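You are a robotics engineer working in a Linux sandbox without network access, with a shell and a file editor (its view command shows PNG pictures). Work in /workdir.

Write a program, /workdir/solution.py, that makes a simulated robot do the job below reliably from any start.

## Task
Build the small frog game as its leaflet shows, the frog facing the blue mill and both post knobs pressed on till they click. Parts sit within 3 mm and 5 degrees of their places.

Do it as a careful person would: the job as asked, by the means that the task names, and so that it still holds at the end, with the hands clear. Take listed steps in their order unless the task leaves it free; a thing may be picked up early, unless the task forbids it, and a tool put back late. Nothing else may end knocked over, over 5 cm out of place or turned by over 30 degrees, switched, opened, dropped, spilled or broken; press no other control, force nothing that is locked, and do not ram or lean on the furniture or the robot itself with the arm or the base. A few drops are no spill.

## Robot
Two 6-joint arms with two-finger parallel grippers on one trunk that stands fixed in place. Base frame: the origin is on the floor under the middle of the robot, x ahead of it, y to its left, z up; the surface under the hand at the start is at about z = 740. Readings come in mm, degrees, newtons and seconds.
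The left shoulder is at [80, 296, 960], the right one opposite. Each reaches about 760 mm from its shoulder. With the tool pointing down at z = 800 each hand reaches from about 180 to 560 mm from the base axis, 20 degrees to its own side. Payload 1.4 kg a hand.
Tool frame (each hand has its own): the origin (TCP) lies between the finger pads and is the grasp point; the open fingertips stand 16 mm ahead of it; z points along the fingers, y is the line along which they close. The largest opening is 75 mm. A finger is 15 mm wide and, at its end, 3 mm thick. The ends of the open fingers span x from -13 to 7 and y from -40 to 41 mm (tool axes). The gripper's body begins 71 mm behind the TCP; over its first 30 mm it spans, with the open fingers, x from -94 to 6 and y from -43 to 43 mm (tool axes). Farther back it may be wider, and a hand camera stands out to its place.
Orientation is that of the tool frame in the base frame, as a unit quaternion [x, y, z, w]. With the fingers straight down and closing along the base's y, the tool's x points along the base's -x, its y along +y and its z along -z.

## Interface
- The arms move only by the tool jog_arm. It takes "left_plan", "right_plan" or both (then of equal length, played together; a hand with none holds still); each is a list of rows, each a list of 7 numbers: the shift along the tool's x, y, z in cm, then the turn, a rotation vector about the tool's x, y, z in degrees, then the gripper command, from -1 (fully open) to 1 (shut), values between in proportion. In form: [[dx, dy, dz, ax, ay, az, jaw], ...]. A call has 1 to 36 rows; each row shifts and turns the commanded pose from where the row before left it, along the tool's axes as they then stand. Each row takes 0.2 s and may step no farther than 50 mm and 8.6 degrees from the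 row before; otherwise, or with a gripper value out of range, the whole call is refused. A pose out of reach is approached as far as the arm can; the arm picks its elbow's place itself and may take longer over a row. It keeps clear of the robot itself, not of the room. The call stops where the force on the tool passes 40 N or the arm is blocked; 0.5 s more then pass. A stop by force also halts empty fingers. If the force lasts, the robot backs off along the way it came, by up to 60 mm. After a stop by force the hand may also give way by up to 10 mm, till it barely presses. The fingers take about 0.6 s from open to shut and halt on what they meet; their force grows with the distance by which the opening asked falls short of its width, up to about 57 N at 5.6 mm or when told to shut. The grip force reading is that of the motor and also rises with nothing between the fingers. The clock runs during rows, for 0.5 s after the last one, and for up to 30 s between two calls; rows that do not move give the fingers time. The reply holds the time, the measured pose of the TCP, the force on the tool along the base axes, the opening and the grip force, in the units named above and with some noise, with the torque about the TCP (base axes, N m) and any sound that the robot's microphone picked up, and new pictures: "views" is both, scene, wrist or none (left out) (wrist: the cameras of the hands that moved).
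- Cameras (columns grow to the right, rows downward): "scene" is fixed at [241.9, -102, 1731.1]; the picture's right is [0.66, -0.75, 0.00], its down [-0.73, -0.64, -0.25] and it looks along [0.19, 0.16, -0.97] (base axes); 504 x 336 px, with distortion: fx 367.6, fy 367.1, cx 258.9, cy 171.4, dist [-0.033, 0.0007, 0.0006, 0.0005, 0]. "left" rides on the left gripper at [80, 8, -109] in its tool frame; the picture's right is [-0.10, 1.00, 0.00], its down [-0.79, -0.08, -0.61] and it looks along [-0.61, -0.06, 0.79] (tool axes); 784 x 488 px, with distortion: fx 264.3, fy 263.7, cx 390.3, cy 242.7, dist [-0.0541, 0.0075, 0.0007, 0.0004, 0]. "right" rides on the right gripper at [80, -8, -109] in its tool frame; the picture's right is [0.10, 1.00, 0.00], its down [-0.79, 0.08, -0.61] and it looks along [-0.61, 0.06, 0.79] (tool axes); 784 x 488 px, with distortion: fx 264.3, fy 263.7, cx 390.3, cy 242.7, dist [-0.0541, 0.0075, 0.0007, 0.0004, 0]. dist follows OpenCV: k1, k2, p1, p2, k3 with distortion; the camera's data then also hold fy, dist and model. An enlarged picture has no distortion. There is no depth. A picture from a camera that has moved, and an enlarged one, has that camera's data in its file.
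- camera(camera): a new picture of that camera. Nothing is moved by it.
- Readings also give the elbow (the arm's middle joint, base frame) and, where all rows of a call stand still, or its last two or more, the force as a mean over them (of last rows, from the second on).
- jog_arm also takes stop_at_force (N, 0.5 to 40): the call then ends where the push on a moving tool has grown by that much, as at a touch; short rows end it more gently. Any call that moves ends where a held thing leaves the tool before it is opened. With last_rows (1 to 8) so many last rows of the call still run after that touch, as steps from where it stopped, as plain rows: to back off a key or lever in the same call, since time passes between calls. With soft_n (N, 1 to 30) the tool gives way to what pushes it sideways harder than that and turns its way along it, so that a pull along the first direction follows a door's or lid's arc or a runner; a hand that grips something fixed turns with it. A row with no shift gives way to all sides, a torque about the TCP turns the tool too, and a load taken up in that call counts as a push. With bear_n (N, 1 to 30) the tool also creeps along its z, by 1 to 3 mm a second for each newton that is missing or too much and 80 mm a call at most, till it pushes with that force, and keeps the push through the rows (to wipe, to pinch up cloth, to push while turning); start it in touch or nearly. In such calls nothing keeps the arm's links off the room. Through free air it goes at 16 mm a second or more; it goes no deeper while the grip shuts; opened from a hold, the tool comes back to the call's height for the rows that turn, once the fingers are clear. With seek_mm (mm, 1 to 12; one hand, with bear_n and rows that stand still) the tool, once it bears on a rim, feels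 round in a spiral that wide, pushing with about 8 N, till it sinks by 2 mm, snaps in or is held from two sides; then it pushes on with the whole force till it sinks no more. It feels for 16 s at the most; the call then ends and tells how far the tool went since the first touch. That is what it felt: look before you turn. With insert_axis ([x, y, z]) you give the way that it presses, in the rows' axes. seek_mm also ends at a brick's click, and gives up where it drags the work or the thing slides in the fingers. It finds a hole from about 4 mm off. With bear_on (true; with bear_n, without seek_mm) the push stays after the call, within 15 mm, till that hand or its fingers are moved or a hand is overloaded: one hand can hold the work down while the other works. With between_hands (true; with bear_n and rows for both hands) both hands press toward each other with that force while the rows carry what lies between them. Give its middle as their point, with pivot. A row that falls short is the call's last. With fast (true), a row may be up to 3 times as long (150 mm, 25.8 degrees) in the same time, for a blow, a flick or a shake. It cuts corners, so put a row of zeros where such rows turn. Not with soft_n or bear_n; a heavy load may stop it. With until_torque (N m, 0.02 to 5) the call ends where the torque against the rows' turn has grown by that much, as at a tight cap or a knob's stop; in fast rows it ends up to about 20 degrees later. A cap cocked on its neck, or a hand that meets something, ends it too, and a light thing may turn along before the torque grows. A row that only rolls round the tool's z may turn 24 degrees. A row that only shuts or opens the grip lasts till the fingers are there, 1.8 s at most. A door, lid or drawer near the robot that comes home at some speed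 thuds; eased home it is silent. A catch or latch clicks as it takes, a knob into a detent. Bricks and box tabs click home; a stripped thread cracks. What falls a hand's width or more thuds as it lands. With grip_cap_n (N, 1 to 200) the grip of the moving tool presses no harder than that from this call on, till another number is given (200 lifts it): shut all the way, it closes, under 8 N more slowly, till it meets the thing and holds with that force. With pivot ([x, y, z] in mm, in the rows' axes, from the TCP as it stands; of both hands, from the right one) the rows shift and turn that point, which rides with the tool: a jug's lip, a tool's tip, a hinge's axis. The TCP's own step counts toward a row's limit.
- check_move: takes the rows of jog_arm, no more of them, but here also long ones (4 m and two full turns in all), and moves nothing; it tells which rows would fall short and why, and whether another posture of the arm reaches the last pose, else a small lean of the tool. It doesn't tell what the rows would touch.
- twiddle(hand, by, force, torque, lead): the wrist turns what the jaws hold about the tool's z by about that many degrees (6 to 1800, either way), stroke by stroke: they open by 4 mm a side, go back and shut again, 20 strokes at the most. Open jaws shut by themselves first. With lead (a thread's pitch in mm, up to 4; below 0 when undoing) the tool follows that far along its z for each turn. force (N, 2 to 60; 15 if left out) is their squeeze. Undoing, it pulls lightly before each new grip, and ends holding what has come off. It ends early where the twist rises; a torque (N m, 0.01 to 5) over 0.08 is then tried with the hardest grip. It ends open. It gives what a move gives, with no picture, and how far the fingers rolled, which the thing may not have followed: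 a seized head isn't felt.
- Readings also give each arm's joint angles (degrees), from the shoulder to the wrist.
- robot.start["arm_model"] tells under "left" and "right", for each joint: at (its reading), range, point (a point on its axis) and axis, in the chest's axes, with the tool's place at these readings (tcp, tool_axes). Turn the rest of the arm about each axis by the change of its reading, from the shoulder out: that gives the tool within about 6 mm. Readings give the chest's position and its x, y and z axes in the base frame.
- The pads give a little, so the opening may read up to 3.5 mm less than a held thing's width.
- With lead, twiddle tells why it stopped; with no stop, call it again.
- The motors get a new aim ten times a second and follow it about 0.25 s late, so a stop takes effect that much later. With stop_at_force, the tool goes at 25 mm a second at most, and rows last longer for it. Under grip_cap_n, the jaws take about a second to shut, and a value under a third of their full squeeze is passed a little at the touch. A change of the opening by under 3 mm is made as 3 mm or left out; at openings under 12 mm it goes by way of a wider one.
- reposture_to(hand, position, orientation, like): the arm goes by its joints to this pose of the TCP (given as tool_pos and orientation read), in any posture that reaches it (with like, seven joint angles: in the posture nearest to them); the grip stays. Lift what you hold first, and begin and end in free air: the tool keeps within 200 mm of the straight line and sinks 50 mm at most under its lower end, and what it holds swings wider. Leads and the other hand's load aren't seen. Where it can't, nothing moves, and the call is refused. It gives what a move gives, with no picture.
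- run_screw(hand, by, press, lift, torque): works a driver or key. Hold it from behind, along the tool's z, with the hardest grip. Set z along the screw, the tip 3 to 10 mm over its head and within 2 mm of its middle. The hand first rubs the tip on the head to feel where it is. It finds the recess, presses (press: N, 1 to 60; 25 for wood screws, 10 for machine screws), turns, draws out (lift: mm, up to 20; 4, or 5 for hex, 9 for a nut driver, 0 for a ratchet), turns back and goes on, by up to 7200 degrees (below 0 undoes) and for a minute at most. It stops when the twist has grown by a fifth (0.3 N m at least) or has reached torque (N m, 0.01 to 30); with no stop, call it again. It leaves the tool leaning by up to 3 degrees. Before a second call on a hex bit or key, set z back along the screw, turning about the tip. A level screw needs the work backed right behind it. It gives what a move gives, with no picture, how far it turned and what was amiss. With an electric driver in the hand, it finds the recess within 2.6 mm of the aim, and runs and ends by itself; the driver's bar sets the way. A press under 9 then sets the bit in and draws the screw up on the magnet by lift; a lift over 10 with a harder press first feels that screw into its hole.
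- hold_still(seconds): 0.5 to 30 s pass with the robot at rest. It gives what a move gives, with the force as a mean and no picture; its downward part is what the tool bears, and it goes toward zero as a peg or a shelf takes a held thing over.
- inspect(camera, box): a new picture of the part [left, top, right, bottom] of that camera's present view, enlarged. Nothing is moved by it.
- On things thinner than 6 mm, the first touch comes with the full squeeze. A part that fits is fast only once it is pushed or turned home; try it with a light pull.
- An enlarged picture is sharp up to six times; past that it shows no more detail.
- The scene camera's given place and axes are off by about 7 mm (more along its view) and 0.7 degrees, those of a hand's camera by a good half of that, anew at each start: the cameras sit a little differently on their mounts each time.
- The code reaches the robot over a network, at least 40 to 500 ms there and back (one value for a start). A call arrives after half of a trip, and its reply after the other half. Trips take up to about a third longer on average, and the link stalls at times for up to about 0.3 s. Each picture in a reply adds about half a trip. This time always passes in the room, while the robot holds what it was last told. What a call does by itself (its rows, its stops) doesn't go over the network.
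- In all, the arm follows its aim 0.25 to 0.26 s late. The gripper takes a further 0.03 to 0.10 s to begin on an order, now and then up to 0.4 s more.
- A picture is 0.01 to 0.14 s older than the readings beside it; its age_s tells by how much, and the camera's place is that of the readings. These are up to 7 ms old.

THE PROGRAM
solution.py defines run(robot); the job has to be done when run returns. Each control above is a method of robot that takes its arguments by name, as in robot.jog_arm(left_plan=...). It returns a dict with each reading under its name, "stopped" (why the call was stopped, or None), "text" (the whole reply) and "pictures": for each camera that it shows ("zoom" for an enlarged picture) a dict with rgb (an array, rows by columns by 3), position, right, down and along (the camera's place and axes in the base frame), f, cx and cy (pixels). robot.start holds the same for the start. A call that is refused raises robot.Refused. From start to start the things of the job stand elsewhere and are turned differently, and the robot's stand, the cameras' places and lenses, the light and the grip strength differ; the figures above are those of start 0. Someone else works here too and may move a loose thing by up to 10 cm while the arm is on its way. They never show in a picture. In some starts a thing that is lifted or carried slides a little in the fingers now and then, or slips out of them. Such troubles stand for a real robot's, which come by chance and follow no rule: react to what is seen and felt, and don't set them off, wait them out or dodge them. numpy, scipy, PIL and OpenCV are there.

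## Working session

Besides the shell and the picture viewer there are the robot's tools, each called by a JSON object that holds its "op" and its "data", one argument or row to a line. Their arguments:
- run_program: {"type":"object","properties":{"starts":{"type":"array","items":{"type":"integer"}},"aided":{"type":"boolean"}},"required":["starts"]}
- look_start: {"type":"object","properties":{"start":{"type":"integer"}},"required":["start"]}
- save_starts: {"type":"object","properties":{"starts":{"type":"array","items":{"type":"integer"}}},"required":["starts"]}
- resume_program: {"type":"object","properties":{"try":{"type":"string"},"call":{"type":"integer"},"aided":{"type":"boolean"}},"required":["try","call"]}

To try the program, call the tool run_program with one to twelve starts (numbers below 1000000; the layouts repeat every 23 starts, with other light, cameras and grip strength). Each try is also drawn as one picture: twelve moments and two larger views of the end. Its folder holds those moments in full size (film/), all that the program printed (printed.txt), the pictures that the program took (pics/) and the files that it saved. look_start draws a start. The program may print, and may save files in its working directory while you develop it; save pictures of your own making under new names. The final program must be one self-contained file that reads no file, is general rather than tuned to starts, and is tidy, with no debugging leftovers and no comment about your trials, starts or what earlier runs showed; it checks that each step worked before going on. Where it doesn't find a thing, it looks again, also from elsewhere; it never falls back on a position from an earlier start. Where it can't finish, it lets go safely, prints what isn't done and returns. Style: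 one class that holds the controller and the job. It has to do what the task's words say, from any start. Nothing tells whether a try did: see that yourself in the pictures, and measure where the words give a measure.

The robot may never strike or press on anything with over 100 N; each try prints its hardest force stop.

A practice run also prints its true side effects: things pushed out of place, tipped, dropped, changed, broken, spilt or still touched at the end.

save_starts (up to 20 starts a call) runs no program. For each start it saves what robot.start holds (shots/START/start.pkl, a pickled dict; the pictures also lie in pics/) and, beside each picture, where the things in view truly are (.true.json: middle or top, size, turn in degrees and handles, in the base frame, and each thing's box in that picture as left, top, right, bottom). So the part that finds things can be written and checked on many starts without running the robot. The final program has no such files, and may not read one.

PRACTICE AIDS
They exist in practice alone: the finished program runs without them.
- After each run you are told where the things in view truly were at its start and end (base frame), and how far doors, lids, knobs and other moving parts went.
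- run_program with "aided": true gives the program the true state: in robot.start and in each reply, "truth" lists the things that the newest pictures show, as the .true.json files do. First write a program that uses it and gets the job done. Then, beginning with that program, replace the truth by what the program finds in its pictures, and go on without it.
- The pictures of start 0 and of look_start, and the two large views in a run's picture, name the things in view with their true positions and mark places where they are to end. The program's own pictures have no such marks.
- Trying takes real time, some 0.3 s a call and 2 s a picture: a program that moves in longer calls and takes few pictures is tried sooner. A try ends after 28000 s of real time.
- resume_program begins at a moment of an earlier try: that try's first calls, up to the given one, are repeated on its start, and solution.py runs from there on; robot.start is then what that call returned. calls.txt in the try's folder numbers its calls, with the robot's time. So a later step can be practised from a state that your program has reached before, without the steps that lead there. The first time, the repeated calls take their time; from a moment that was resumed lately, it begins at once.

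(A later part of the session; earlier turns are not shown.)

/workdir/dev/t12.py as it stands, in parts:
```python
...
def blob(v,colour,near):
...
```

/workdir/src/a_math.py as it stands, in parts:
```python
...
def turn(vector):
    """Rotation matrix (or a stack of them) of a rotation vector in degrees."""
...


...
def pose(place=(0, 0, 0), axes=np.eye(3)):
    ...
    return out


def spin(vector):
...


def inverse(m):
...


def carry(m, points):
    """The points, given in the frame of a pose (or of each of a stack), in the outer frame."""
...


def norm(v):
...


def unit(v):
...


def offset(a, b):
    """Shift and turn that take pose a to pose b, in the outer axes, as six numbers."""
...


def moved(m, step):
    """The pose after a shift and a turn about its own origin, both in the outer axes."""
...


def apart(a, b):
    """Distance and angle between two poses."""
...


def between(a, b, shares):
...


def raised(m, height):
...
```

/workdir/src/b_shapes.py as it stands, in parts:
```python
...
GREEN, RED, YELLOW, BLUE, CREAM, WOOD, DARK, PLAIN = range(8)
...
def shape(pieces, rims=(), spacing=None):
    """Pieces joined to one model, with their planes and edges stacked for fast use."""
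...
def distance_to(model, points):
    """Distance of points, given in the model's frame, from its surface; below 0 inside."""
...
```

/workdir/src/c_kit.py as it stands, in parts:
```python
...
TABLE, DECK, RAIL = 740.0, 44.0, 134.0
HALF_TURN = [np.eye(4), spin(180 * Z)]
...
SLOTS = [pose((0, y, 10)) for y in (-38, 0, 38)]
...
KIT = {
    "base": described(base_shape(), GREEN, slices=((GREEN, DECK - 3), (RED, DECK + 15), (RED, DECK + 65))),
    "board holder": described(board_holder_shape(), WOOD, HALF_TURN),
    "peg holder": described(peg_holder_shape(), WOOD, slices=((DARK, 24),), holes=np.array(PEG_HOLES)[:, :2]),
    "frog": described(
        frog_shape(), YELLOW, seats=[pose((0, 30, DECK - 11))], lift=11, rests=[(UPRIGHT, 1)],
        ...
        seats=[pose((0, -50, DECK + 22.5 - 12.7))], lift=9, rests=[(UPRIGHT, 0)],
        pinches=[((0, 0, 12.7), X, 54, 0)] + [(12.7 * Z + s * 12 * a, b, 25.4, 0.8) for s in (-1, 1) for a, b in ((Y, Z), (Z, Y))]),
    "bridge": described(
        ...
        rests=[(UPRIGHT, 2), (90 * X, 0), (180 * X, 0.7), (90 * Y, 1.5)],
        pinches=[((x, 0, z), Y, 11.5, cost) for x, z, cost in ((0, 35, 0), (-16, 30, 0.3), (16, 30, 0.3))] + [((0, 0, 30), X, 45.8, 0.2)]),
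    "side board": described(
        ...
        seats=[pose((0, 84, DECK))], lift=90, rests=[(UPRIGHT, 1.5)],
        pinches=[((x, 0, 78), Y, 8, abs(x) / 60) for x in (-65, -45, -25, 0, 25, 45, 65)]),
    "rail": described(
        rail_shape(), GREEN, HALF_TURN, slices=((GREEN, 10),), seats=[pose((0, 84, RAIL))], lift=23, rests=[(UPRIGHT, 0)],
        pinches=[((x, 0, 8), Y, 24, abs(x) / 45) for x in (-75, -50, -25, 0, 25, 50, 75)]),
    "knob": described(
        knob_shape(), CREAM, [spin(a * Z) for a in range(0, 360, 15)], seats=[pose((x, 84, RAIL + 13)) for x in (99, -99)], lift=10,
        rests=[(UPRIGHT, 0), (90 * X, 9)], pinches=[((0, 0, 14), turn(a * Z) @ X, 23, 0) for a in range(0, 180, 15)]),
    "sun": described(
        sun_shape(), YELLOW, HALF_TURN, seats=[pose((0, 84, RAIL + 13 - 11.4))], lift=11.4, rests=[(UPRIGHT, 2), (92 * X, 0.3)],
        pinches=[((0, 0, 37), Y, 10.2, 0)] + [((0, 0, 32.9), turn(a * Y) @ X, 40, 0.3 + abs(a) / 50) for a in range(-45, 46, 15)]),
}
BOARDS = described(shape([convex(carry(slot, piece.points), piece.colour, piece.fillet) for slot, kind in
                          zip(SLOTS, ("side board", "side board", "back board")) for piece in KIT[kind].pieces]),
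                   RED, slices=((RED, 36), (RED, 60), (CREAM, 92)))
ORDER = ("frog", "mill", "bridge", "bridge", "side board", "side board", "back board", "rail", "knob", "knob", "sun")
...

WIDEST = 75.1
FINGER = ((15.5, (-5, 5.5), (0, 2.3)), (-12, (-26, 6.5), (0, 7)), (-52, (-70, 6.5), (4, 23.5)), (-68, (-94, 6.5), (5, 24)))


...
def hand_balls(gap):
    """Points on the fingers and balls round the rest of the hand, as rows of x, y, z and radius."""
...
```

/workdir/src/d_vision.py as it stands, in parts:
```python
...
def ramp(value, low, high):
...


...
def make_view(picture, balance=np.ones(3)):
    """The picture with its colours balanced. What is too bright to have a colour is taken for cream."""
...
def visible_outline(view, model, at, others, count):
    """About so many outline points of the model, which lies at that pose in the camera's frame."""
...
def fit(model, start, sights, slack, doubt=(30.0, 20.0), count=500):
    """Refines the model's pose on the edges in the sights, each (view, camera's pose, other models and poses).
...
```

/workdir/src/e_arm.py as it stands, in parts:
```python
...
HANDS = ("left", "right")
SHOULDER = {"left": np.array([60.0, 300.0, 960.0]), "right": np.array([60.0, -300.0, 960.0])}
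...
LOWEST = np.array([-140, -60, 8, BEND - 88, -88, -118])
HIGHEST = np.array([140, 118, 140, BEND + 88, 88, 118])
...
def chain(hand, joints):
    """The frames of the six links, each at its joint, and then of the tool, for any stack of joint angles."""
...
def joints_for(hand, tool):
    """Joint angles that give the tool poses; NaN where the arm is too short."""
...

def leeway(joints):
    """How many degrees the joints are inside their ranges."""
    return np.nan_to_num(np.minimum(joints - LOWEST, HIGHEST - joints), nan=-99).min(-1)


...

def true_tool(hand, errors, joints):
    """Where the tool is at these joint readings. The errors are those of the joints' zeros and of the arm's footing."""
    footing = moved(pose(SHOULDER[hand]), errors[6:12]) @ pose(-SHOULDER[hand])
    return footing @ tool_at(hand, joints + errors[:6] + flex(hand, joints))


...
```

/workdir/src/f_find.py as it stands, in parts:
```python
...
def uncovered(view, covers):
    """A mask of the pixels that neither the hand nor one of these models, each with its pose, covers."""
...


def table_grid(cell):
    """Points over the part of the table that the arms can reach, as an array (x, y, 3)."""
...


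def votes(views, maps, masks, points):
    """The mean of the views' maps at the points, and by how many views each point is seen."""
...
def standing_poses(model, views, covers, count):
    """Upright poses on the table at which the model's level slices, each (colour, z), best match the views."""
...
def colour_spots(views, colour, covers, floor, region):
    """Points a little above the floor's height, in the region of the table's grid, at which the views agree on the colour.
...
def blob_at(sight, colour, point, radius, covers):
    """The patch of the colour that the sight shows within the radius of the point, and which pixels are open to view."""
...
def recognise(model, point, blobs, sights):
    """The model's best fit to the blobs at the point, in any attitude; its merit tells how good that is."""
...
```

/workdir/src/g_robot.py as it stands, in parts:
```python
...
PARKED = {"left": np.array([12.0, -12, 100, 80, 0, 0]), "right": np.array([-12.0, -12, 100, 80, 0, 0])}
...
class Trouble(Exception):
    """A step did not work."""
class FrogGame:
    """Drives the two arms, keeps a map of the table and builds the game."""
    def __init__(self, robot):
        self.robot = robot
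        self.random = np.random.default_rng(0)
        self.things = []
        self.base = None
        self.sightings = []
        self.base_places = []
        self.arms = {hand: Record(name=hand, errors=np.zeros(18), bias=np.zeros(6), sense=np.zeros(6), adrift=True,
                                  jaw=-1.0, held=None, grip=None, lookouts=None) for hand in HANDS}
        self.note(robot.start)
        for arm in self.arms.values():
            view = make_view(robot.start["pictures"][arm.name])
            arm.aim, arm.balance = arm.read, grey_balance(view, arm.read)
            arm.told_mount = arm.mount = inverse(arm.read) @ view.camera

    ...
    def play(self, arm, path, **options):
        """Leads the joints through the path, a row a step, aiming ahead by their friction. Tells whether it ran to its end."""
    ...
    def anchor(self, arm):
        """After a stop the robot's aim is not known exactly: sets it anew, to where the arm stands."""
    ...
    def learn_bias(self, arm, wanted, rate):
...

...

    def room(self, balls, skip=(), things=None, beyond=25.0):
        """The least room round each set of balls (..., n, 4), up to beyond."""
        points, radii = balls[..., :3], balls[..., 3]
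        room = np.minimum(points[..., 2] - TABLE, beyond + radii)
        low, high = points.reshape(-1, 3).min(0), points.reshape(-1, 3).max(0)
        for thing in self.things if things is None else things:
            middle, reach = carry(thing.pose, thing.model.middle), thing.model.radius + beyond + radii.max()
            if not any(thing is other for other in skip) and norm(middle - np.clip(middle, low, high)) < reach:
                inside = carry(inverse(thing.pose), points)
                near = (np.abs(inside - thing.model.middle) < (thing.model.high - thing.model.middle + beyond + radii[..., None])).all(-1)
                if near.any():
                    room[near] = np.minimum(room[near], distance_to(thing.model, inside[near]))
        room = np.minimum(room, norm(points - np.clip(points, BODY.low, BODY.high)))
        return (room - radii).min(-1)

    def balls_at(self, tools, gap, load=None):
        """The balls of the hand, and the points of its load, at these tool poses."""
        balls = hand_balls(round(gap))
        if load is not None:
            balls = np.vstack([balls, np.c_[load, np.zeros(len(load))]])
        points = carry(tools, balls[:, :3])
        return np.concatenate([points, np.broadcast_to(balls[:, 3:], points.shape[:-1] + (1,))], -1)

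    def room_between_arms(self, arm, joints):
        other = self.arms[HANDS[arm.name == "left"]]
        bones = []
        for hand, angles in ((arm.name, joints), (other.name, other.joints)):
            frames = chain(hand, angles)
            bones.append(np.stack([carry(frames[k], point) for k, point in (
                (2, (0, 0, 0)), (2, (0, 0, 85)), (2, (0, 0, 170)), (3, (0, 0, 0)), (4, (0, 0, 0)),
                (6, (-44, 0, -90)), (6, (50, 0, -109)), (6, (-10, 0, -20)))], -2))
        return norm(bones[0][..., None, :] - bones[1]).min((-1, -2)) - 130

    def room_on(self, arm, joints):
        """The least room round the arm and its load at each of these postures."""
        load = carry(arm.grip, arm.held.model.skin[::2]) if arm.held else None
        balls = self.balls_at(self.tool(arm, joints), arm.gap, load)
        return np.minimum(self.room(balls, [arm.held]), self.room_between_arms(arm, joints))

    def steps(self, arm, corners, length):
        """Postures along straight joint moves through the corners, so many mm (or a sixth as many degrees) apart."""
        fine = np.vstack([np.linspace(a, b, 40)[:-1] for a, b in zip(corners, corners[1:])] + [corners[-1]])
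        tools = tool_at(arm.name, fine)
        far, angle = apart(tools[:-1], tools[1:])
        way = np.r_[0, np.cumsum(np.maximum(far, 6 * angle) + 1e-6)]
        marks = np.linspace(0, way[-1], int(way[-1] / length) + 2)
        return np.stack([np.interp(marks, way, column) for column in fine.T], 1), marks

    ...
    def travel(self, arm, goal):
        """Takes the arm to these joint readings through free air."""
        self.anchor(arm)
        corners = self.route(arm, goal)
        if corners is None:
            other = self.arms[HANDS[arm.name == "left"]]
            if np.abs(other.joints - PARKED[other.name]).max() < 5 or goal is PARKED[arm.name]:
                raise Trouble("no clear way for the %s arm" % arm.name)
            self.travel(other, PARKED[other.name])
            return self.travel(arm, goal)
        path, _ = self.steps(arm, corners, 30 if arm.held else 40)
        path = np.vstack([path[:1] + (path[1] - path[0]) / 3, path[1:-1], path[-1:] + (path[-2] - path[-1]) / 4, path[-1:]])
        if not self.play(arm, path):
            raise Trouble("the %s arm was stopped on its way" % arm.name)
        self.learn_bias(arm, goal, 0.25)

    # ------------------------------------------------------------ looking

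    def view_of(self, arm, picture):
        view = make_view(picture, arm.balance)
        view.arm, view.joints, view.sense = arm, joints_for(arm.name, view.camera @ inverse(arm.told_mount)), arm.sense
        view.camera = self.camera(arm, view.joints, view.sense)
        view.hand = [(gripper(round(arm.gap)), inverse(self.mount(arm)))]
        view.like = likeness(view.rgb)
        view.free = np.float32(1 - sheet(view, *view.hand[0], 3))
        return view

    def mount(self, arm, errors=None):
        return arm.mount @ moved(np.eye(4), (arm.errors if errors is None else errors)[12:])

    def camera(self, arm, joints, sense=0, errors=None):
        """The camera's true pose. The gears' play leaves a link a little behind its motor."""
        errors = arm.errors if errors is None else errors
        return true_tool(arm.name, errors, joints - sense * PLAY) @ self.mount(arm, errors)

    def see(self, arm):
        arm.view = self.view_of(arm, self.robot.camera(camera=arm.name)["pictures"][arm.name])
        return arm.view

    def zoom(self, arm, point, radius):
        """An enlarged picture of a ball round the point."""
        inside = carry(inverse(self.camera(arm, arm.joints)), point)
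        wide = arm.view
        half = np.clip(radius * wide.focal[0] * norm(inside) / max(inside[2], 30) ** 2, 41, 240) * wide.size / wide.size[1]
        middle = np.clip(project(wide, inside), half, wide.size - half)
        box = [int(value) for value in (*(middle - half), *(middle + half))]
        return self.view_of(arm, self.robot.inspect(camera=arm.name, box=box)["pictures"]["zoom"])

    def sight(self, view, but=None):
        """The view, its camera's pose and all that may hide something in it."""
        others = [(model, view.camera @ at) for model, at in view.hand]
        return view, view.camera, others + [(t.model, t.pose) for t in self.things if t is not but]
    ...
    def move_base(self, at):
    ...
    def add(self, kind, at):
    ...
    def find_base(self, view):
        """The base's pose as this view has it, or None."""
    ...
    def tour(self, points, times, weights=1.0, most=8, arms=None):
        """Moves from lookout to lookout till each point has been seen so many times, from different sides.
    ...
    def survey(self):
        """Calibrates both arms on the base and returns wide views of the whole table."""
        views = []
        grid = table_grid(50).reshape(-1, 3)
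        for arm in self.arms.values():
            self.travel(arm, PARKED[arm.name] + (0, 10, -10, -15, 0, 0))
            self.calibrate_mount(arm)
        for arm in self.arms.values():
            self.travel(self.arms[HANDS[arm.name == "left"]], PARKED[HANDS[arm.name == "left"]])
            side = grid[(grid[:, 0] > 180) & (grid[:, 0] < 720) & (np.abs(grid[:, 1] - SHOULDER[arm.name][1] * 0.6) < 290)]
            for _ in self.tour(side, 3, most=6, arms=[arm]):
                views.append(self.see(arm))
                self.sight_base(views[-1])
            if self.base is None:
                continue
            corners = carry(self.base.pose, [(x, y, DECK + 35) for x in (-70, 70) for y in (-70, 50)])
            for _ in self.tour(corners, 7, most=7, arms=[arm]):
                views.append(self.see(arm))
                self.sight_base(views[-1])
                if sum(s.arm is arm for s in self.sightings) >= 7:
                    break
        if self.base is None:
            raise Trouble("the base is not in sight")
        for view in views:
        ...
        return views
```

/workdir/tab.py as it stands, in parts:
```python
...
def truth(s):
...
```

```bash
cd /workdir && export OMP_NUM_THREADS=1 && python3 - <<'E'
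p='/workdir/src/c_kit.py'; s=open(p).read()
s=s.replace('''pinches=[((0, 0, 12.7), X, 54, 0)] + [(12.7 * Z + s * 12 * a, b, 25.4, 0.8) for s in (-1, 1) for a, b in ((Y, Z), (Z, Y))]),''','''pinches=[((0, 0, 12.7), X, 54, 0), ((0, 0, 24), Y, 25.4, 0.8)]),''')
s=s.replace('''pinches=[((x, 0, z), Y, 11.5, cost) for x, z, cost in ((0, 35, 0), (-16, 30, 0.3), (16, 30, 0.3))] + [((0, 0, 30), X, 45.8, 0.2)]),''','''pinches=[((0, 0, 35), Y, 11.5, 0), ((16, 0, 30), Y, 11.5, 0.3), ((0, 0, 30), X, 45.8, 0.2)]),''')
s=s.replace("for x in (-65, -45, -25, 0, 25, 45, 65)","for x in (0, 25, 45, 60, 72)").replace("for x in (-75, -50, -25, 0, 25, 50, 75)","for x in (0, 25, 50, 75)")
s=s.replace("pinches=[((0, 0, 14), turn(a * Z) @ X, 23, 0) for a in range(0, 180, 15)]),","pinches=[((0, 0, 14), X, 23, 0)]),").replace("for a in range(-45, 46, 15)]","for a in range(0, 46, 15)]")
s+='''

def hand_at(tools, gap, load=None):
    """The balls of the hand, and the points of its load, at these tool poses."""
    balls = hand_balls(round(gap))
    if load is not None:
        balls = np.vstack([balls, np.c_[load, np.zeros(len(load))]])
    points = carry(tools, balls[:, :3])
    return np.concatenate([points, np.broadcast_to(balls[:, 3:], points.shape[:-1] + (1,))], -1)


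def opening_for(width):
    return min(width + 15, WIDEST)


@functools.lru_cache(None)
def grips_of(kind):
    """The tool poses, in the part's frame, in which only the pads touch it; of those that look the same, one each."""
    model, grips = KIT[kind], []
    for (middle, axis, width, cost), angle, flip, (depth, more) in itertools.product(
            model.pinches, range(0, 360, 8), (1, -1), ((10, 0.3), (4, 0))):
        along = turn(angle * axis) @ unit(np.cross(axis, np.cross(axis, Z)))
        tool = pose(middle - depth * along, np.c_[np.cross(flip * axis, along), flip * axis, along])
        if not any(np.abs(model.same @ tool - grip.pose).max((1, 2)).min() < 0.01 for grip in grips if grip.width == width):
            shut, open_ = hand_at(tool, width + 3), hand_at(np.array([tool, tool @ BACK]), opening_for(width))
            if (distance_to(model, shut[:, :3]) - shut[:, 3]).min() > 0.3 and (distance_to(model, open_[..., :3]) - open_[..., 3]).min() > 3:
                grips.append(Record(pose=tool, width=width, depth=depth, cost=cost + more))
    return Record(**{key: np.array([vars(grip)[key] for grip in grips]) for key in vars(grips[0])})
'''
s=s.replace('''WIDEST = 75.1
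''','''WIDEST = 75.1
BACK = pose((0, 0, -32))        # from a grip to where the hand starts its approach
''')
open(p,'w').write(s)

p='/workdir/src/e_arm.py'; s=open(p).read()
s=s.replace('''def leeway(joints):
    """How many degrees the joints are inside their ranges."""
    return np.nan_to_num(np.minimum(joints - LOWEST, HIGHEST - joints), nan=-99).min(-1)''','''def leeway(joints):
    """How many degrees the joints are inside their ranges. A nearly straight elbow gains little reach for a degree."""
    return np.nan_to_num(np.minimum((joints - LOWEST) * (1, 1, 0.4, 1, 1, 1), HIGHEST - joints), nan=-99).min(-1)''')
s=s.replace('''def true_tool(hand, errors, joints):''','''def footing(hand, errors):
    return moved(pose(SHOULDER[hand]), errors[6:12]) @ pose(-SHOULDER[hand])


def true_tool(hand, errors, joints):''')
s=s.replace('''    footing = moved(pose(SHOULDER[hand]), errors[6:12]) @ pose(-SHOULDER[hand])
    return footing @''','''    return footing(hand, errors) @''').replace('''    footing = moved(pose(SHOULDER[hand]), errors[6:12]) @ pose(-SHOULDER[hand])
    joints = joints_for(hand, inverse(footing) @ tool)''','''    joints = joints_for(hand, inverse(footing(hand, errors)) @ tool)''')
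s+='''

def ease(hand, errors, tools, lift):
    """What it costs the arm to be at each tool pose, to back off from it and to lift from it; infinite where it cannot."""
    tools, margins = inverse(footing(hand, errors)) @ tools, np.full(tools.shape[:-2], 99.0)
    for outer, inner in ((pose(lift * Z), np.eye(4)), (np.eye(4), np.eye(4)), (np.eye(4), BACK)):
        good = margins > 2.5
        margins[good] = np.minimum(margins[good], leeway(joints_for(hand, outer @ tools[good] @ inner) - errors[:6]))
    return np.where(margins > 2.5, 2.5 * ramp(margins, 13, 2.5) ** 2, np.inf)


def room_between(joints):
    """The room between the two arms, with the joint angles given by hand."""
    left, right = (np.stack([carry(frames[k], point) for k, point in (
        (2, (0, 0, 0)), (2, (0, 0, 85)), (2, (0, 0, 170)), (3, (0, 0, 0)), (4, (0, 0, 0)),
        (6, (-44, 0, -90)), (6, (50, 0, -109)), (6, (-10, 0, -20)))], -2) for frames in (chain(hand, joints[hand]) for hand in HANDS))
    return norm(left[..., :, None, :] - right[..., None, :, :]).min((-1, -2)) - 130
'''
open(p,'w').write(s)

p='/workdir/src/g_robot.py'; s=open(p).read()
a=s.index('    def balls_at('); b=s.index('    def steps(')
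s=s[:a]+'''    def room_on(self, arm, joints):
        """The least room round the arm and its load at each of these postures."""
        load = carry(arm.grip, arm.held.model.skin[::2]) if arm.held else None
        return np.minimum(self.room(hand_at(self.tool(arm, joints), arm.gap, load), self.others(arm.held)),
                          room_between({arm.name: joints, arm.other.name: arm.other.joints}))

'''+s[b:]
s=s.replace('''    def room(self, balls, skip=(), things=None, beyond=25.0):
        """The least room round each set of balls (..., n, 4), up to beyond."""''','''    def others(self, thing):
        return [other for other in self.things if other is not thing]

    def room(self, balls, things, beyond=16.0):
        """The least room between each set of balls (..., n, 4) and the things, the table and the trunk, up to beyond."""''')
s=s.replace("for thing in self.things if things is None else things:","for thing in things:").replace("if not any(thing is other for other in skip) and norm(","if norm(")
s=s.replace('''            other = self.arms[HANDS[arm.name == "left"]]
            if np.abs(other.joints - PARKED[other.name]).max() < 5 or goal is PARKED[arm.name]:
                raise Trouble("no clear way for the %s arm" % arm.name)
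            self.travel(other, PARKED[other.name])
''','''            if goal is PARKED[arm.name] or not self.park(arm.other):
                raise Trouble("no clear way for the %s arm" % arm.name)
''')
s=s.replace('''        self.learn_bias(arm, goal, 0.25)
''','''        self.learn_bias(arm, goal, 0.25)

    def park(self, arm):
        """Takes the arm out of the way; tells whether it had to move."""
        away = np.abs(arm.joints - PARKED[arm.name]).max() > 5
        if away:
            self.travel(arm, PARKED[arm.name])
        return away

    def glide(self, arm, goals, step=7.0, **options):
        """Takes the tool through the poses in straight lines, so many mm a row. Tells whether it was not stopped."""
        self.anchor(arm)
        tools = [self.tool(arm)]
        for goal in goals:
            count = int(max(np.array(apart(tools[-1], goal)) / (step, 2.5))) + 1
            tools += list(between(tools[-1], goal, np.arange(1, count + 1) / count))
        path = self.joints(arm, np.array(tools[1:]))
        if leeway(path).min() < -1.5:
            raise Trouble("the %s arm does not reach" % arm.name)
        return self.play(arm, path, **options)

    def home_in(self, arm, goal, way, points, tolerance):
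        """Brings the tool to the pose along the way, again and again till the points, in its frame, are in line with their places."""
        for attempt in range(4):
            if not self.glide(arm, [moved(goal, np.r_[-7 * way, 0, 0, 0]), goal], 5):
                raise Trouble("the %s hand was stopped" % arm.name)
            self.learn_bias(arm, self.joints(arm, goal), 0.6)
            misses = carry(self.tool(arm), points) - carry(goal, points)
            if norm(np.cross(misses, way)).max() < tolerance * (1 + attempt / 4) and np.abs(misses @ way).max() < 3:
                return

    def relax(self, arm):
        """Takes the arm's aim back to where it stands, so that it presses on nothing."""
        self.anchor(arm)
        arm.sense = np.zeros(6)
        self.play(arm, np.array([arm.joints]))
''')
s=s.replace('''            self.travel(self.arms[HANDS[arm.name == "left"]], PARKED[HANDS[arm.name == "left"]])
''','''            self.park(arm.other)
''')
s=s.replace('''            view = make_view(robot.start["pictures"][arm.name])
''','''            view = make_view(robot.start["pictures"][arm.name])
            arm.other = self.arms[HANDS[arm.name == "left"]]
''')
s=s.replace("        self.base = None\n","        self.base = None\n        self.bare = None\n")
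open(p,'w').write(s)
p='/workdir/src/f_find.py'; s=open(p).read()
s+='''

def levelled(at):
    """The nearest pose that stands upright on the table."""
    return pose((*at[:2, 3], TABLE), turn(np.degrees(np.arctan2(at[1, 0], at[0, 0])) * Z))


def settled(model, at):
    """The pose, set on the table if the model is all but on it."""
    height = carry(at, model.corners)[:, 2].min() - TABLE
    return raised(at, -height) if height < 5 else at


def bare_table(views, things):
    """A mask, over the table's grid, of the wood that shows between the things and on which nothing unknown stands."""
    grid = table_grid(4.0)
    covers = [(thing.model, thing.pose) for thing in things]
    wood, seen = votes(views, [ramp(view.like[..., WOOD], 0, 0.3) for view in views], [uncovered(view, covers) for view in views], grid)
    feet = np.vstack([carry(thing.pose, thing.model.corners) for thing in things])
    inside = ((grid[..., :2] > feet[:, :2].min(0)) & (grid[..., :2] < feet[:, :2].max(0))).all(-1)
    return inside & (ndimage.median_filter(np.where(seen < 0.5, 1, wood), 5) > 0.3)
'''
open(p,'w').write(s)
E
cat > src/h_map.py <<'E'
    # ------------------------------------------------------------ the map of the table

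    def loose(self, kind):
        return [thing for thing in self.things if thing.kind == kind and thing.seat is None]

    def missing(self):
        """The kinds of the parts that are not on the map, each as often as it is lacking."""
        return [kind for k, kind in enumerate(ORDER) if ORDER[:k + 1].count(kind) > sum(t.kind == kind for t in self.things)]

    def find_standing(self, model, views):
        """The pose in which the views show a large thing standing on the table, or None."""
        sights = [self.sight(view) for view in views]
        starts = standing_poses(model, views, [(self.base.model, self.base.pose)], 3)
        best = max((fit(model, start, sights, 10, count=300) for start in starts), key=lambda result: result.share * result.score)
        return levelled(best.pose) if best.share > 0.28 else None

    def find_boards(self, views):
        """Finds the boards' holder and what stands in each of its slots."""
        holder = self.find_standing(BOARDS, views)
        if holder is not None:
            boards = [self.add(kind, holder @ slot) for slot, kind in zip(SLOTS, ("side board", "side board", "back board"))]
            self.add("board holder", holder)
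            for board in boards:
                sights = [self.sight(view, board) for view in views]
                results = [fit(board.model, board.pose @ half, sights, 4, (2, 1), 300) for half in HALF_TURN]
                board.pose = max(results, key=lambda result: result.score).pose

    def spots_of(self, kinds, views):
        """Where the views show the colours of these parts, on the table or on the base: the likeliest places first."""
        def over_base(points):
            return (np.abs(carry(inverse(self.base.pose), points)[..., :2]) < self.base.model.high[:2]).all(-1)

        spots = []
        for colour in sorted({KIT[kind].colour_of for kind in kinds}):
            covers = [(t.model, t.pose) for t in self.things if t.model.colour_of == colour or t.model.high[2] > 60]
            alike = [(shape([p]), t.pose) for t in self.things for p in t.model.pieces if p.colour == colour or t is self.base and p.colour == WOOD]
            found = colour_spots(views, colour, covers, 0, lambda points: ~over_base(points))
            found += [(point, 0.6 * strength) for point, strength in colour_spots(views, colour, alike, DECK, over_base)]
            found = [(point, strength * ramp(min(norm(point - at) for at in SHOULDER.values()), 760, 660)
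                      * ramp(norm(point - self.base.pose[:3, 3]), 620, 380)) for point, strength in found]
            found.sort(key=lambda spot: -spot[1])
            wanted = sum(KIT[kind].colour_of == colour for kind in kinds)
            spots += [Record(colour=colour, point=point, rank=k - wanted, views=[]) for k, (point, strength) in enumerate(found) if strength > 0.12]
        return spots

    def find_parts(self, views):
        """Looks closely at the spots where the views may show the missing parts, and maps those that it recognises."""
        spots = self.spots_of(self.missing(), views)
        for ranks in (range(-9, 0), range(0, 2), range(2, 5)):
            sizes = {KIT[kind].colour_of: max(44, 1.4 * KIT[kind].radius) for kind in sorted(self.missing(), key=lambda kind: KIT[kind].radius)}
            batch = [spot for spot in spots if spot.rank in ranks and spot.colour in sizes]
            if not batch:
                continue
            for arm, quality in self.tour(np.array([spot.point for spot in batch]), 2):
                for spot in itertools.compress(batch, quality > 0.15):
                    spot.views.append(self.zoom(arm, spot.point, sizes[spot.colour] + 4))
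            results = []
            for spot in batch:
                sights = [self.sight(view) for view in spot.views[-3:]]
                covers = [(t.model, t.pose) for t in self.things if t.model.colour_of == spot.colour]
                blobs = [blob for blob in (blob_at(sight, spot.colour, spot.point, sizes[spot.colour], covers) for sight in sights) if blob.mask.any()]
                kinds = [kind for kind in dict.fromkeys(ORDER) if KIT[kind].colour_of == spot.colour and KIT[kind].radius < sizes[spot.colour]]
                if blobs:
                    results.append(max(((recognise(KIT[kind], spot.point, blobs, sights), kind) for kind in kinds), key=lambda pair: pair[0].merit))
            for result, kind in sorted(results, key=lambda pair: -pair[0].merit):
                middle = carry(result.pose, KIT[kind].middle)
                print("spot", kind, round(result.merit, 2), middle.round())  # DEV
                if kind in self.missing() and result.merit > 0.22 and all(
                        norm(middle - carry(t.pose, t.model.middle)) > 15 for t in self.things if t.kind == kind):
                    self.add(kind, settled(KIT[kind], result.pose))

    def take_stock(self, views):
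        """Maps the holders and all parts, and the bare table between them."""
        self.find_boards(views)
        for kind in ("rail", "peg holder"):
            at = self.find_standing(KIT[kind], views)
            if at is not None:
                self.add(kind, at)
        self.find_parts(views)
        self.bare = bare_table(views, self.things)

    def search(self, near):
        """Looks anew for the missing parts: round the point, then all over the table."""
        grid = table_grid(45).reshape(-1, 3)
        grid = grid[(grid[:, 0] > 180) & (grid[:, 0] < 700) & (np.abs(grid[:, 1]) < 450)]
        for points, most in ((grid[norm(grid[:, :2] - near[:2]) < 150], 4), (grid, 9)):
            views = [self.see(arm) for arm, _ in self.tour(points, 3, most=most)]
            self.check_map(views)
            self.find_parts(views)
            if not self.missing():
                return

    def check_map(self, views):
        """Follows the base and the holders if they have been moved, and forgets the parts that are no longer in their places."""
        if not any(self.base_in(view) is not None for view in sorted(views, key=self.base_shows, reverse=True)[:3]):
            return
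        for thing in list(self.things):
            sights = [self.sight(view, thing) for view in views]
            if thing is self.base or thing.seat is not None or thing.kind == "board holder" or any(arm.held is thing for arm in self.arms.values()):
                continue
            result = fit(thing.model, thing.pose, sights, 5, (3, 3), 300)
            if result.points > 60 and result.share < 0.2:
                self.things = self.others(thing)
                at = self.find_standing(thing.model, views) if hasattr(thing.model, "slices") else None
                if at is not None:
                    self.add(thing.kind, at)

    def base_shows(self, view):
        """How many points of the base's outline the view should show."""
        return len(visible_outline(view, self.base.model, inverse(view.camera) @ self.base.pose, view.hand, 200).points)

    def base_in(self, view):
        """The base's pose as this view has it, or None. The map follows it if it has been moved."""
        at = self.find_base(view)
        if at is not None and max(np.array(apart(self.base.pose, levelled(at))) / (3, 1.2)) > 1:
            print("base moved", offset(self.base.pose, at))  # DEV
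            self.move_base(levelled(at))
        return at
E
cat > src/i_plan.py <<'E'
    # ------------------------------------------------------------ planning

    def strain(self, arm, model, grips, at, lift, world):
        """What each grip costs with the part at that pose, for the arm's posture and for want of room.

        Of the poses that look the same the best is taken; these are returned too.
        """
        tools = (at @ model.same)[:, None] @ grips.pose
        costs = ease(arm.name, arm.errors, tools, lift)
        for width in np.unique(grips.width):
            rooms = np.where(np.isfinite(costs) & (grips.width == width), 99.0, -1.0)
            for rise, back, gap in ((0, 0, opening_for(width)), (0, 0, width), (0, 0.5, opening_for(width)), (0, 1, opening_for(width)),
                                    (min(lift / 2, 16), 0, width), (lift, 0, width)):
                good = rooms > 1.5
                if good.any():
                    balls = hand_at(raised(tools[good], rise) @ pose(back * BACK[:3, 3]), gap)
                    rooms[good] = np.minimum(rooms[good], self.room(balls, world, 7))
            good = rooms > 1.5
            if good.any():
                apart_ = room_between({arm.name: joints_for(arm.name, tools[good]), arm.other.name: PARKED[arm.other.name]})
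                rooms[good] = np.minimum(rooms[good], np.nan_to_num(apart_, nan=99) - 10)
            costs += np.where(grips.width != width, 0, np.where(rooms > 1.5, 3 * ramp(rooms, 6.5, 1.5) ** 2, np.inf))
        return costs.min(0), at @ model.same[costs.argmin(0)]

    def built_up_to(self, kind):
        """Stand-ins for the parts that will be on the base before this kind."""
        return [Record(model=KIT[earlier], pose=self.base.pose @ seat)
                for earlier in set(ORDER[:ORDER.index(kind)]) for seat in KIT[earlier].seats]

    def free_seats(self, kind):
        return [k for k in range(len(KIT[kind].seats)) if not any(t.kind == kind and t.seat == k for t in self.things)]

    def resting_places(self, thing, world, count=260):
        """Poses in which the part could be put on the bare table, with what each costs."""
        model, grid = thing.model, table_grid(4.0)
        inland = ndimage.distance_transform_edt(self.bare) * 4
        rests = [(spin(rest), cost) for rest, cost in model.rests if cost < 5]
        cells = np.argwhere(inland > 12)
        poses, costs = [], []
        for cell in cells[self.random.integers(len(cells), size=12 * count)] if len(cells) else []:
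            rest, cost = rests[self.random.integers(len(rests))]
            at = spin(self.random.uniform(0, 360) * Z) @ rest @ pose(-model.middle)
            poses.append(pose(grid[tuple(cell)] - carry(at, model.corners)[:, 2].min() * Z) @ at)
            costs.append(cost)
        poses = np.reshape(poses, (-1, 4, 4))
        points = carry(poses, model.skin[::len(model.skin) // 80 + 1])
        cells = np.clip((points[..., :2] - grid[0, 0, :2]) / 4, 0, np.array(inland.shape) - 1).astype(int)
        rooms = self.room(np.concatenate([points + 40 * Z, 0 * points[..., :1]], -1), [], 40) if len(poses) else np.zeros(0)
        for other in world:
            rooms = np.minimum(rooms, distance_to(other.model, carry(inverse(other.pose), points)).min(-1))
        good = np.flatnonzero((rooms > 14) & (inland[cells[..., 0], cells[..., 1]].min(-1) > 4))[:count]
        return poses[good], np.array(costs)[good] + 1.5 * ramp(rooms[good], 40, 14)

    def plan(self, thing, aside=False):
        """The first move of the cheapest way to take the part to a seat, directly or by way of the table; None if there is none.

        With aside, the part is put on the table in any case. A part that is in a hand starts from there.
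        """
        model, grips, arms = thing.model, grips_of(thing.kind), list(self.arms.values())
        now = self.others(thing)
        later = now + self.built_up_to(thing.kind)
        holder = next((arm for arm in arms if arm.held is thing), None)
        if holder:
            held = Record(pose=inverse(holder.grip)[None], width=[holder.width], depth=[0], cost=[0])
            grips = Record(**{key: np.concatenate([value, vars(held)[key]]) for key, value in vars(grips).items()})
            takes = [(np.r_[np.full(len(grips.cost) - 1, np.inf), 0 if arm is holder else np.inf], None) for arm in arms]
        else:
            takes = [self.strain(arm, model, grips, thing.pose, self.rise(thing), now) for arm in arms]
        take = np.array([costs for costs, _ in takes]) + grips.cost + thing.doubts(grips)
        seats = self.free_seats(thing.kind)
        puts = [[self.strain(arm, model, grips, self.base.pose @ model.seats[k], model.lift + 12, later) for k in seats] for arm in arms]
        seat_costs = np.array([[costs for costs, _ in row] for row in puts])
        put = seat_costs.min(1)

        def move(a, g, cost, goal, seat):
            return Record(thing=thing, arm=arms[a], grip=grips.pose[g], width=grips.width[g], depth=grips.depth[g], cost=cost,
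                          start=None if holder else takes[a][1][g], goal=goal, seat=seat)

        a, g = np.unravel_index((take + put).argmin(), take.shape)
        k = seat_costs[a, :, g].argmin()
        best = None if aside or np.isinf((take + put)[a, g]) else move(
            a, g, (take + put)[a, g], inverse(self.base.pose) @ puts[a][k][1][g], seats[k])
        if best and best.cost < REGRIP or np.isinf(take.min()) or np.isinf(put.min()) and not holder:
            return best
        places, place_costs = self.resting_places(thing, later)
        if not len(places):
            return best
        lowest = hand_balls(40)[ConvexHull(hand_balls(40)[:, :3]).vertices]
        holds = np.full((len(places),) + take.shape, np.inf)
        for same in model.same[::len(model.same) // 9 + 1]:
            tools = (places @ same)[:, None] @ grips.pose
            high = (tools[..., 2, :3] @ lowest[:, :3].T - lowest[:, 3]).min(-1) + tools[..., 2, 3] > TABLE
            for a, arm in enumerate(arms):
                holds[:, a][high] = np.minimum(holds[:, a][high], ease(arm.name, arm.errors, tools[high], 30) + 0.3)
        checked = {}
        for _ in range(40):
            stops = holds + (REGRIP + place_costs)[:, None, None] / 2
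            onward = [put + grips.cost]
            for _ in range(2):
                left = (stops + onward[-1]).min((1, 2))
                onward.append(np.minimum(onward[0], (stops + left[:, None, None]).min(0) + grips.cost))
            left = (stops + onward[-1]).min((1, 2))
            totals = take + stops + np.minimum(left, 50 if holder else np.inf)[:, None, None]
            i, a, g = np.unravel_index(totals.argmin(), totals.shape)
            if totals[i, a, g] >= (best.cost if best else np.inf):
                break
            if i in checked:
                return move(a, g, totals[i, a, g], checked[i][a][1][g], None)
            checked[i] = [self.strain(arm, model, grips, places[i], 30, later) for arm in arms]
            holds[i] = [costs for costs, _ in checked[i]]
        return best

    def rise(self, thing):
        """How far the part has to be lifted to come free."""
        over_base = (np.abs(carry(inverse(self.base.pose) @ thing.pose, thing.model.middle)[:2]) < self.base.model.high[:2]).all()
        return max(30, thing.model.lift + 12 if over_base else 0)

    def shut_in(self, kind):
        """A later part that would be hard to get at once this kind is on the base, or None."""
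        coming = [Record(model=KIT[kind], pose=self.base.pose @ seat) for seat in KIT[kind].seats]
        for thing in self.things:
            if thing.kind in ORDER and thing.kind != kind and thing.seat is None and norm(thing.pose[:2, 3] - self.base.pose[:2, 3]) < 260:
                before, after = (min(self.strain(arm, thing.model, grips_of(thing.kind), thing.pose, 30, self.others(thing) + more)[0].min()
                                     for arm in self.arms.values()) for more in ([], coming))
                if after > before + 1.5:
                    return thing
        return None
E
sed -i 's/ + thing.doubts(grips)//' src/i_plan.py
sed -i 's/^BODY = /REGRIP = 4.0        # what putting a part down and taking it anew costs in a plan\nBODY = /' src/g_robot.py
cat > dev/t21.py <<'E'
exec(open('dev/lib.py').read())
from tab import truth
NAMES={'small frog game base':'base','brass frog':'frog','blue mill':'mill','yellow bridge':'bridge','sloping side board':'side board','lettered back board':'back board','top rail':'rail','yellow sun':'sun','post knob':'knob','board holder':'board holder','peg holder':'peg holder'}
class R:
    def __init__(s,st): s.start=pickle.load(open(f'shots/{st}/start.pkl','rb'))
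def world(st):
    g=FrogGame(R(st))
    for t in truth(st):
        k=NAMES.get(t['name'])
        if not k: continue
        m=KIT[k]; ax=turn(t['yaw']*Z)
        if (t['tilt'] or 0)>80: ax=ax@(turn(90*Y) if k=='bridge' and t['centre'][2]>755 else turn(90*X))
        at=pose(t['centre'],ax)@pose(-m.middle); th=g.add(k,settled(m,at) if t['centre'][2]<785 else at)
        if k=='base': g.base=th; th.pose=levelled(at)
    G=table_grid(4.); feet=np.vstack([carry(t.pose,t.model.corners) for t in g.things]); g.bare=((G[...,:2]>feet[:,:2].min(0))&(G[...,:2]<feet[:,:2].max(0))).all(-1)&(G[...,0]<g.base.pose[0,3]+150)
    return g
def show(g,m):
    T=(m.goal if m.seat is None else g.base.pose@m.goal)@m.grip
    return '%s%s w%d c%.1f t%d/%d%s'%(m.thing.kind[:4],m.arm.name[0].upper(),m.width,m.cost,np.degrees(np.arccos(-(m.start@m.grip)[2,2])),np.degrees(np.arccos(-T[2,2])),'' if m.seat is not None else ' >(%d,%d,%d)'%(*m.goal[:2,3],np.degrees(np.arccos(np.clip(m.goal[2,2],-1,1)))))
if __name__=='__main__':
  for st in map(int,sys.argv[1:]):
    g=world(st); out=[]; t0=time.time()
    for kind in ORDER:
        for _ in range(4):
            th=g.shut_in(kind)
            if not th: break
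            m=g.plan(th,True)
            if not m: out.append('STUCK '+th.kind); break
            out.append('aside '+show(g,m)); th.pose=m.goal
        for _ in range(4):
            ms=[m for m in (g.plan(t) for t in g.loose(kind)) if m]
            if not ms:
                out.append('FAIL '+kind); th=g.loose(kind)[0]; th.seat=g.free_seats(kind)[0]; th.pose=g.base.pose@th.model.seats[th.seat]; break
            m=min(ms,key=lambda m:m.cost); out.append(show(g,m))
            m.thing.pose,m.thing.seat=(m.goal if m.seat is None else g.base.pose@m.goal),m.seat
            if m.seat is not None: break
    print(st,'%.0fs'%(time.time()-t0),' | '.join(out),flush=True)
E
timeout 550 python3 dev/t21.py 0 5; python3 - <<'E'
exec(open('/workdir/dev/lib.py').read())
for k in dict.fromkeys(ORDER):
    t=time.time(); g=grips_of(k); print(k,len(g.cost),dict(zip(*[x.tolist() for x in np.unique(g.width,return_counts=True)])),round(time.time()-t,1))
E
```

```text
0 34s frogR w31 c0.0 t39/39 | millR w25 c0.8 t8/8 | bridR w11 c5.8 t10/10 >(293,-211,89) | bridR w11 c0.0 t41/48 | FAIL bridge | sideL w8 c0.1 t48/48 | sideL w8 c0.1 t8/8 | aside sunL w10 c7.9 t31/31 >(592,236,0) | backL w8 c7.0 t40/39 >(508,160,0) | backL w8 c0.3 t55/55 | FAIL rail | knobL w23 c0.3 t23/23 | FAIL knob | sunL w10 c0.0 t55/55
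5 20s frogR w31 c0.0 t8/8 | millR w25 c0.8 t0/0 | bridR w11 c0.0 t0/0 | bridR w11 c0.0 t0/0 | sideL w8 c0.1 t55/55 | sideR w8 c2.7 t40/40 | backR w8 c0.0 t55/55 | railR w24 c5.9 t8/8 | knobR w23 c0.3 t23/23 | knobL w23 c0.3 t39/39 | sunR w10 c3.5 t23/23
frog 305 {31.8: 125, 51.2: 180} 0.8
mill 168 {25.4: 78, 54.0: 90} 0.2
bridge 266 {11.5: 176, 45.8: 90} 0.3
side board 778 {8: 778} 2.2
back board 388 {8: 388} 1.0
rail 424 {24: 424} 0.9
knob 90 {23: 90} 0.2
sun 619 {10.2: 71, 40.0: 548} 1.4
```

```bash
cd /workdir && export OMP_NUM_THREADS=1 && ls src && cat > dev/t22.py <<'E'
exec(open('dev/t21.py').read().split("if __name__")[0])
def detail(g,kind,at,lift,world):
    gr=grips_of(kind); m=KIT[kind]; o=[]
    for arm in g.arms.values():
        tools=(at@m.same)[:,None]@gr.pose; e=ease(arm.name,arm.errors,tools,lift); ok=np.isfinite(e)
        s=g.strain(arm,m,gr,at,lift,world)[0]
        if ok.any():
            W=np.broadcast_to(gr.width,e.shape)[ok]; r=np.array([g.room(hand_at(t,opening_for(w)),world,7) for t,w in zip(tools[ok],W)])
            o.append('%s reach %d (best %.1f) maxroom %.1f ok %d best %.1f'%(arm.name[0],ok.sum(),e.min(),r.max(),np.isfinite(s).sum(),s.min()))
        else: o.append(arm.name[0]+' noreach')
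    return o
if __name__=='__main__':
  for st in map(int,sys.argv[1:]):
    g=world(st); print('==',st,g.base.pose[:2,3])
    for t in g.things:
        if t.kind in ORDER:
            d=detail(g,t.kind,t.pose,30,g.others(t))
            if all('ok 0' in x or 'noreach' in x for x in d): print(' pick',t.kind,t.pose[:3,3].round(),d)
    for k in dict.fromkeys(ORDER):
        for seat in KIT[k].seats:
            d=detail(g,k,g.base.pose@seat,KIT[k].lift+12,[g.base]+g.built_up_to(k))
            if all('ok 0' in x or 'noreach' in x or float(x.split()[-1])>3 for x in d): print(' seat',k,d)
E
timeout 570 python3 dev/t22.py $(seq 0 22)
```

```text
a_math.py
b_shapes.py
c_kit.py
d_vision.py
e_arm.py
f_find.py
g_robot.py
h_map.py
i_plan.py
== 0 [455.  20.]
 pick bridge [617. -80. 740.] ['l reach 14 (best 0.0) maxroom -26.9 ok 0 best inf', 'r reach 21 (best 0.0) maxroom -14.0 ok 0 best inf']
 pick knob [584. 109. 740.] ['l reach 191 (best 0.0) maxroom 1.1 ok 0 best inf', 'r reach 91 (best 0.0) maxroom -18.9 ok 0 best inf']
== 1 [455. -80.]
== 2 [399.  40.]
== 3 [476. -19.]
== 4 [470. -27.]
== 5 [467. -92.]
== 6 [446.  58.]
== 7 [403.  26.]
== 8 [467. -70.]
 pick frog [ 640. -323.  740.] ['l noreach', 'r noreach']
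 pick mill [ 658. -234.  740.] ['l noreach', 'r reach 129 (best 0.0) maxroom -1.9 ok 0 best inf']
== 9 [405.  70.]
== 10 [ 451. -151.]
== 11 [505.  20.]
 pick mill [646. -91. 740.] ['l reach 73 (best 0.0) maxroom -17.4 ok 0 best inf', 'r reach 116 (best 0.0) maxroom -21.5 ok 0 best inf']
 pick sun [ 585. -109.  752.] ['l reach 50 (best 0.0) maxroom -21.6 ok 0 best inf', 'r reach 108 (best 0.0) maxroom -1.9 ok 0 best inf']
 seat back board ['l reach 33 (best 0.2) maxroom 2.2 ok 0 best inf', 'r reach 35 (best 0.0) maxroom 2.2 ok 0 best inf']
== 12 [472. -83.]
== 13 [455.  20.]
== 14 [498.   0.]
 pick mill [640. -27. 740.] ['l reach 113 (best 0.0) maxroom -15.1 ok 0 best inf', 'r reach 155 (best 0.0) maxroom -16.7 ok 0 best inf']
 seat back board ['l reach 45 (best 0.0) maxroom 2.2 ok 0 best inf', 'r reach 38 (best 0.1) maxroom 2.2 ok 0 best inf']
== 15 [ 450. -111.]
 pick mill [ 607. -211.  740.] ['l reach 30 (best 0.8) maxroom -44.2 ok 0 best inf', 'r reach 131 (best 0.0) maxroom 5.7 ok 0 best inf']
== 16 [432. -98.]
 pick bridge [ 201. -250.  746.] ['l reach 53 (best 0.0) maxroom -11.4 ok 0 best inf', 'r reach 120 (best 0.0) maxroom -9.4 ok 0 best inf']
== 17 [466. -96.]
 pick bridge [ 614. -203.  740.] ['l reach 6 (best 0.7) maxroom -31.5 ok 0 best inf', 'r reach 16 (best 0.0) maxroom -1.8 ok 0 best inf']
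== 18 [555.  20.]
 pick bridge [454.  35. 746.] ['l reach 22 (best 0.0) maxroom -0.5 ok 0 best inf', 'r reach 34 (best 0.0) maxroom -0.5 ok 0 best inf']
 pick sun [702. -15. 740.] ['l reach 33 (best 0.0) maxroom -10.5 ok 0 best inf', 'r reach 29 (best 0.0) maxroom -11.3 ok 0 best inf']
 seat back board ['l reach 2 (best 2.0) maxroom -8.3 ok 0 best inf', 'r reach 8 (best 0.8) maxroom 2.2 ok 0 best inf']
== 19 [466.   1.]
 pick knob [598.  61. 740.] ['l reach 138 (best 0.0) maxroom -11.7 ok 0 best inf', 'r reach 103 (best 0.0) maxroom -8.6 ok 0 best inf']
== 20 [505. -80.]
 pick bridge [ 647. -138.  740.] ['l reach 4 (best 1.0) maxroom -46.4 ok 0 best inf', 'r reach 36 (best 0.0) maxroom -6.6 ok 0 best inf']
 seat back board ['l reach 30 (best 0.0) maxroom 2.2 ok 0 best inf', 'r reach 3 (best 1.6) maxroom -7.1 ok 0 best inf']
== 21 [451. -34.]
== 22 [ 455. -130.]
 pick bridge [ 310. -183.  746.] ['l reach 47 (best 0.0) maxroom -1.8 ok 0 best inf', 'r reach 28 (best 0.0) maxroom -1.8 ok 0 best inf']
 pick knob [590. -48. 740.] ['l reach 111 (best 0.0) maxroom -13.0 ok 0 best inf', 'r reach 155 (best 0.0) maxroom -3.9 ok 0 best inf']
```

```bash
cd /workdir && export OMP_NUM_THREADS=1 && python3 - <<'E'
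p='/workdir/src/c_kit.py'; s=open(p).read()
a=s.index('@functools.lru_cache(None)\ndef grips_of')
s=s[:a]+'''def hand_clears(model, tools, gap):
    """The room between the hand and the model at each tool pose, given in the model's frame."""
    balls = hand_at(tools, gap)
    return (distance_to(model, balls[..., :3]) - balls[..., 3]).min(-1)


def joined(*tables):
    """Tables of equal columns, one after the other."""
    return Record(**{key: np.concatenate([vars(table)[key] for table in tables]) for key in vars(tables[0])})


def rows_of(table, which):
    return Record(**{key: column[which] for key, column in vars(table).items()})


@functools.lru_cache(None)
def grips_of(kind, askew=False):
    """The grips of a part: tool poses in its frame, of those that look the same one each, with widths and costs.

    Grips that are askew do not meet the part's faces squarely; they serve to fetch it from a tight place.
    """
    model, tables = KIT[kind], []
    twists = [(a, 0, b) for a in (-26, -13, 0, 13, 26) for b in (-36, -24, -12, 0, 12, 24, 36) if a or b] if askew else [0 * Z]
    for middle, axis, width, cost in model.pinches:
        poses, costs = [], []
        for angle, flip, (depth, more) in itertools.product(range(0, 360, 8), (1, -1), ((10, 0.3), (4, 0))):
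            along = turn(angle * axis) @ unit(np.cross(axis, np.cross(axis, Z)))
            tool = pose(middle - depth * along, np.c_[np.cross(flip * axis, along), flip * axis, along])
            if not poses or np.abs((model.same @ tool)[:, None] - poses).max((2, 3)).min() > 0.01:
                if hand_clears(model, tool, width + 3) > 0.3:
                    poses.append(tool)
                    costs.append((cost + more, depth))
        costs, depths = np.transpose(costs)
        for twist in twists:
            about = pose(depths[:, None] * Z)
            tools = poses @ about @ spin(twist) @ inverse(about)
            wide = min(width + norm(twist) // 12 * 6, WIDEST - 9)
            good = np.minimum(hand_clears(model, tools, opening_for(wide)), hand_clears(model, tools @ BACK, opening_for(wide))) > 3
            tables.append(rows_of(Record(pose=tools, width=np.full(len(tools), wide), depth=depths, cost=costs + norm(twist) / 12,
                                         square=np.full(len(tools), not askew)), good))
    return joined(*tables)
'''
open(p,'w').write(s)
E
cat > dev/t23.py <<'E'
exec(open('dev/t21.py').read().split("if __name__")[0])
for k in ('frog','mill','bridge','knob','sun'):
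    t=time.time(); print(k,len(grips_of(k).cost),len(grips_of(k,True).cost),round(time.time()-t,1))
for st in map(int,sys.argv[1:]):
    g=world(st); print('==',st,g.base.pose[:2,3])
    for t in g.things:
        if t.kind in ORDER:
            def c(askew,shift=0):
                gr=grips_of(t.kind,askew); W=[o if o is not g.base else Record(model=o.model,pose=pose((-shift,0,0))@o.pose) for o in g.others(t)]
                return min((g.strain(a,t.model,gr,t.pose,30,W)[0]+gr.cost).min() for a in g.arms.values())
            if c(False)>3: print('  ',t.kind,t.pose[:3,3].round(),'square %.1f askew %.1f | pulled %.1f %.1f'%(c(False),c(True),c(False,45),c(True,45)),flush=True)
E
(timeout 570 python3 dev/t23.py $(seq 0 11) > /tmp/o1 &  timeout 570 python3 dev/t23.py $(seq 12 22) > /tmp/o2; wait); cat /tmp/o1; tail -n +6 /tmp/o2
```

```text
frog 305 8203 3.2
mill 168 5211 1.5
bridge 266 7284 2.1
knob 90 3060 0.7
sun 619 20230 4.7
== 0 [455.  20.]
   bridge [617. -80. 740.] square inf askew 1.4 | pulled inf 1.1
   knob [584. 109. 740.] square inf askew inf | pulled 0.3 1.5
== 1 [455. -80.]
== 2 [399.  40.]
== 3 [476. -19.]
== 4 [470. -27.]
== 5 [467. -92.]
== 6 [446.  58.]
== 7 [403.  26.]
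== 8 [467. -70.]
   frog [ 640. -323.  740.] square inf askew 2.2 | pulled inf 2.2
   mill [ 658. -234.  740.] square inf askew 2.5 | pulled inf 2.7
== 9 [405.  70.]
== 10 [ 451. -151.]
== 11 [505.  20.]
   mill [646. -91. 740.] square inf askew 4.9 | pulled 2.5 3.5
   sun [ 585. -109.  752.] square inf askew inf | pulled inf 5.0
== 12 [472. -83.]
== 13 [455.  20.]
   mill [602.   8. 740.] square 4.3 askew 4.1 | pulled 1.7 2.2
== 14 [498.   0.]
   mill [640. -27. 740.] square inf askew 8.0 | pulled 2.2 4.7
   rail [369.  24. 740.] square 4.1 askew 6.0 | pulled inf inf
== 15 [ 450. -111.]
   mill [ 607. -211.  740.] square inf askew 1.9 | pulled 0.5 1.8
== 16 [432. -98.]
   bridge [ 201. -250.  746.] square inf askew inf | pulled inf inf
== 17 [466. -96.]
   bridge [ 614. -203.  740.] square inf askew 1.2 | pulled 0.2 1.1
== 18 [555.  20.]
   bridge [454.  35. 746.] square inf askew inf | pulled inf inf
   rail [400.  42. 740.] square 3.3 askew 4.3 | pulled inf inf
   sun [702. -15. 740.] square inf askew inf | pulled inf 6.9
== 19 [466.   1.]
   rail [312.  10. 740.] square 3.3 askew 4.3 | pulled inf inf
   knob [598.  61. 740.] square inf askew inf | pulled 1.3 3.5
== 20 [505. -80.]
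   bridge [ 647. -138.  740.] square inf askew inf | pulled 4.0 1.1
== 21 [451. -34.]
== 22 [ 455. -130.]
   bridge [ 310. -183.  746.] square inf askew inf | pulled inf inf
   knob [590. -48. 740.] square inf askew inf | pulled 0.3 1.8
```

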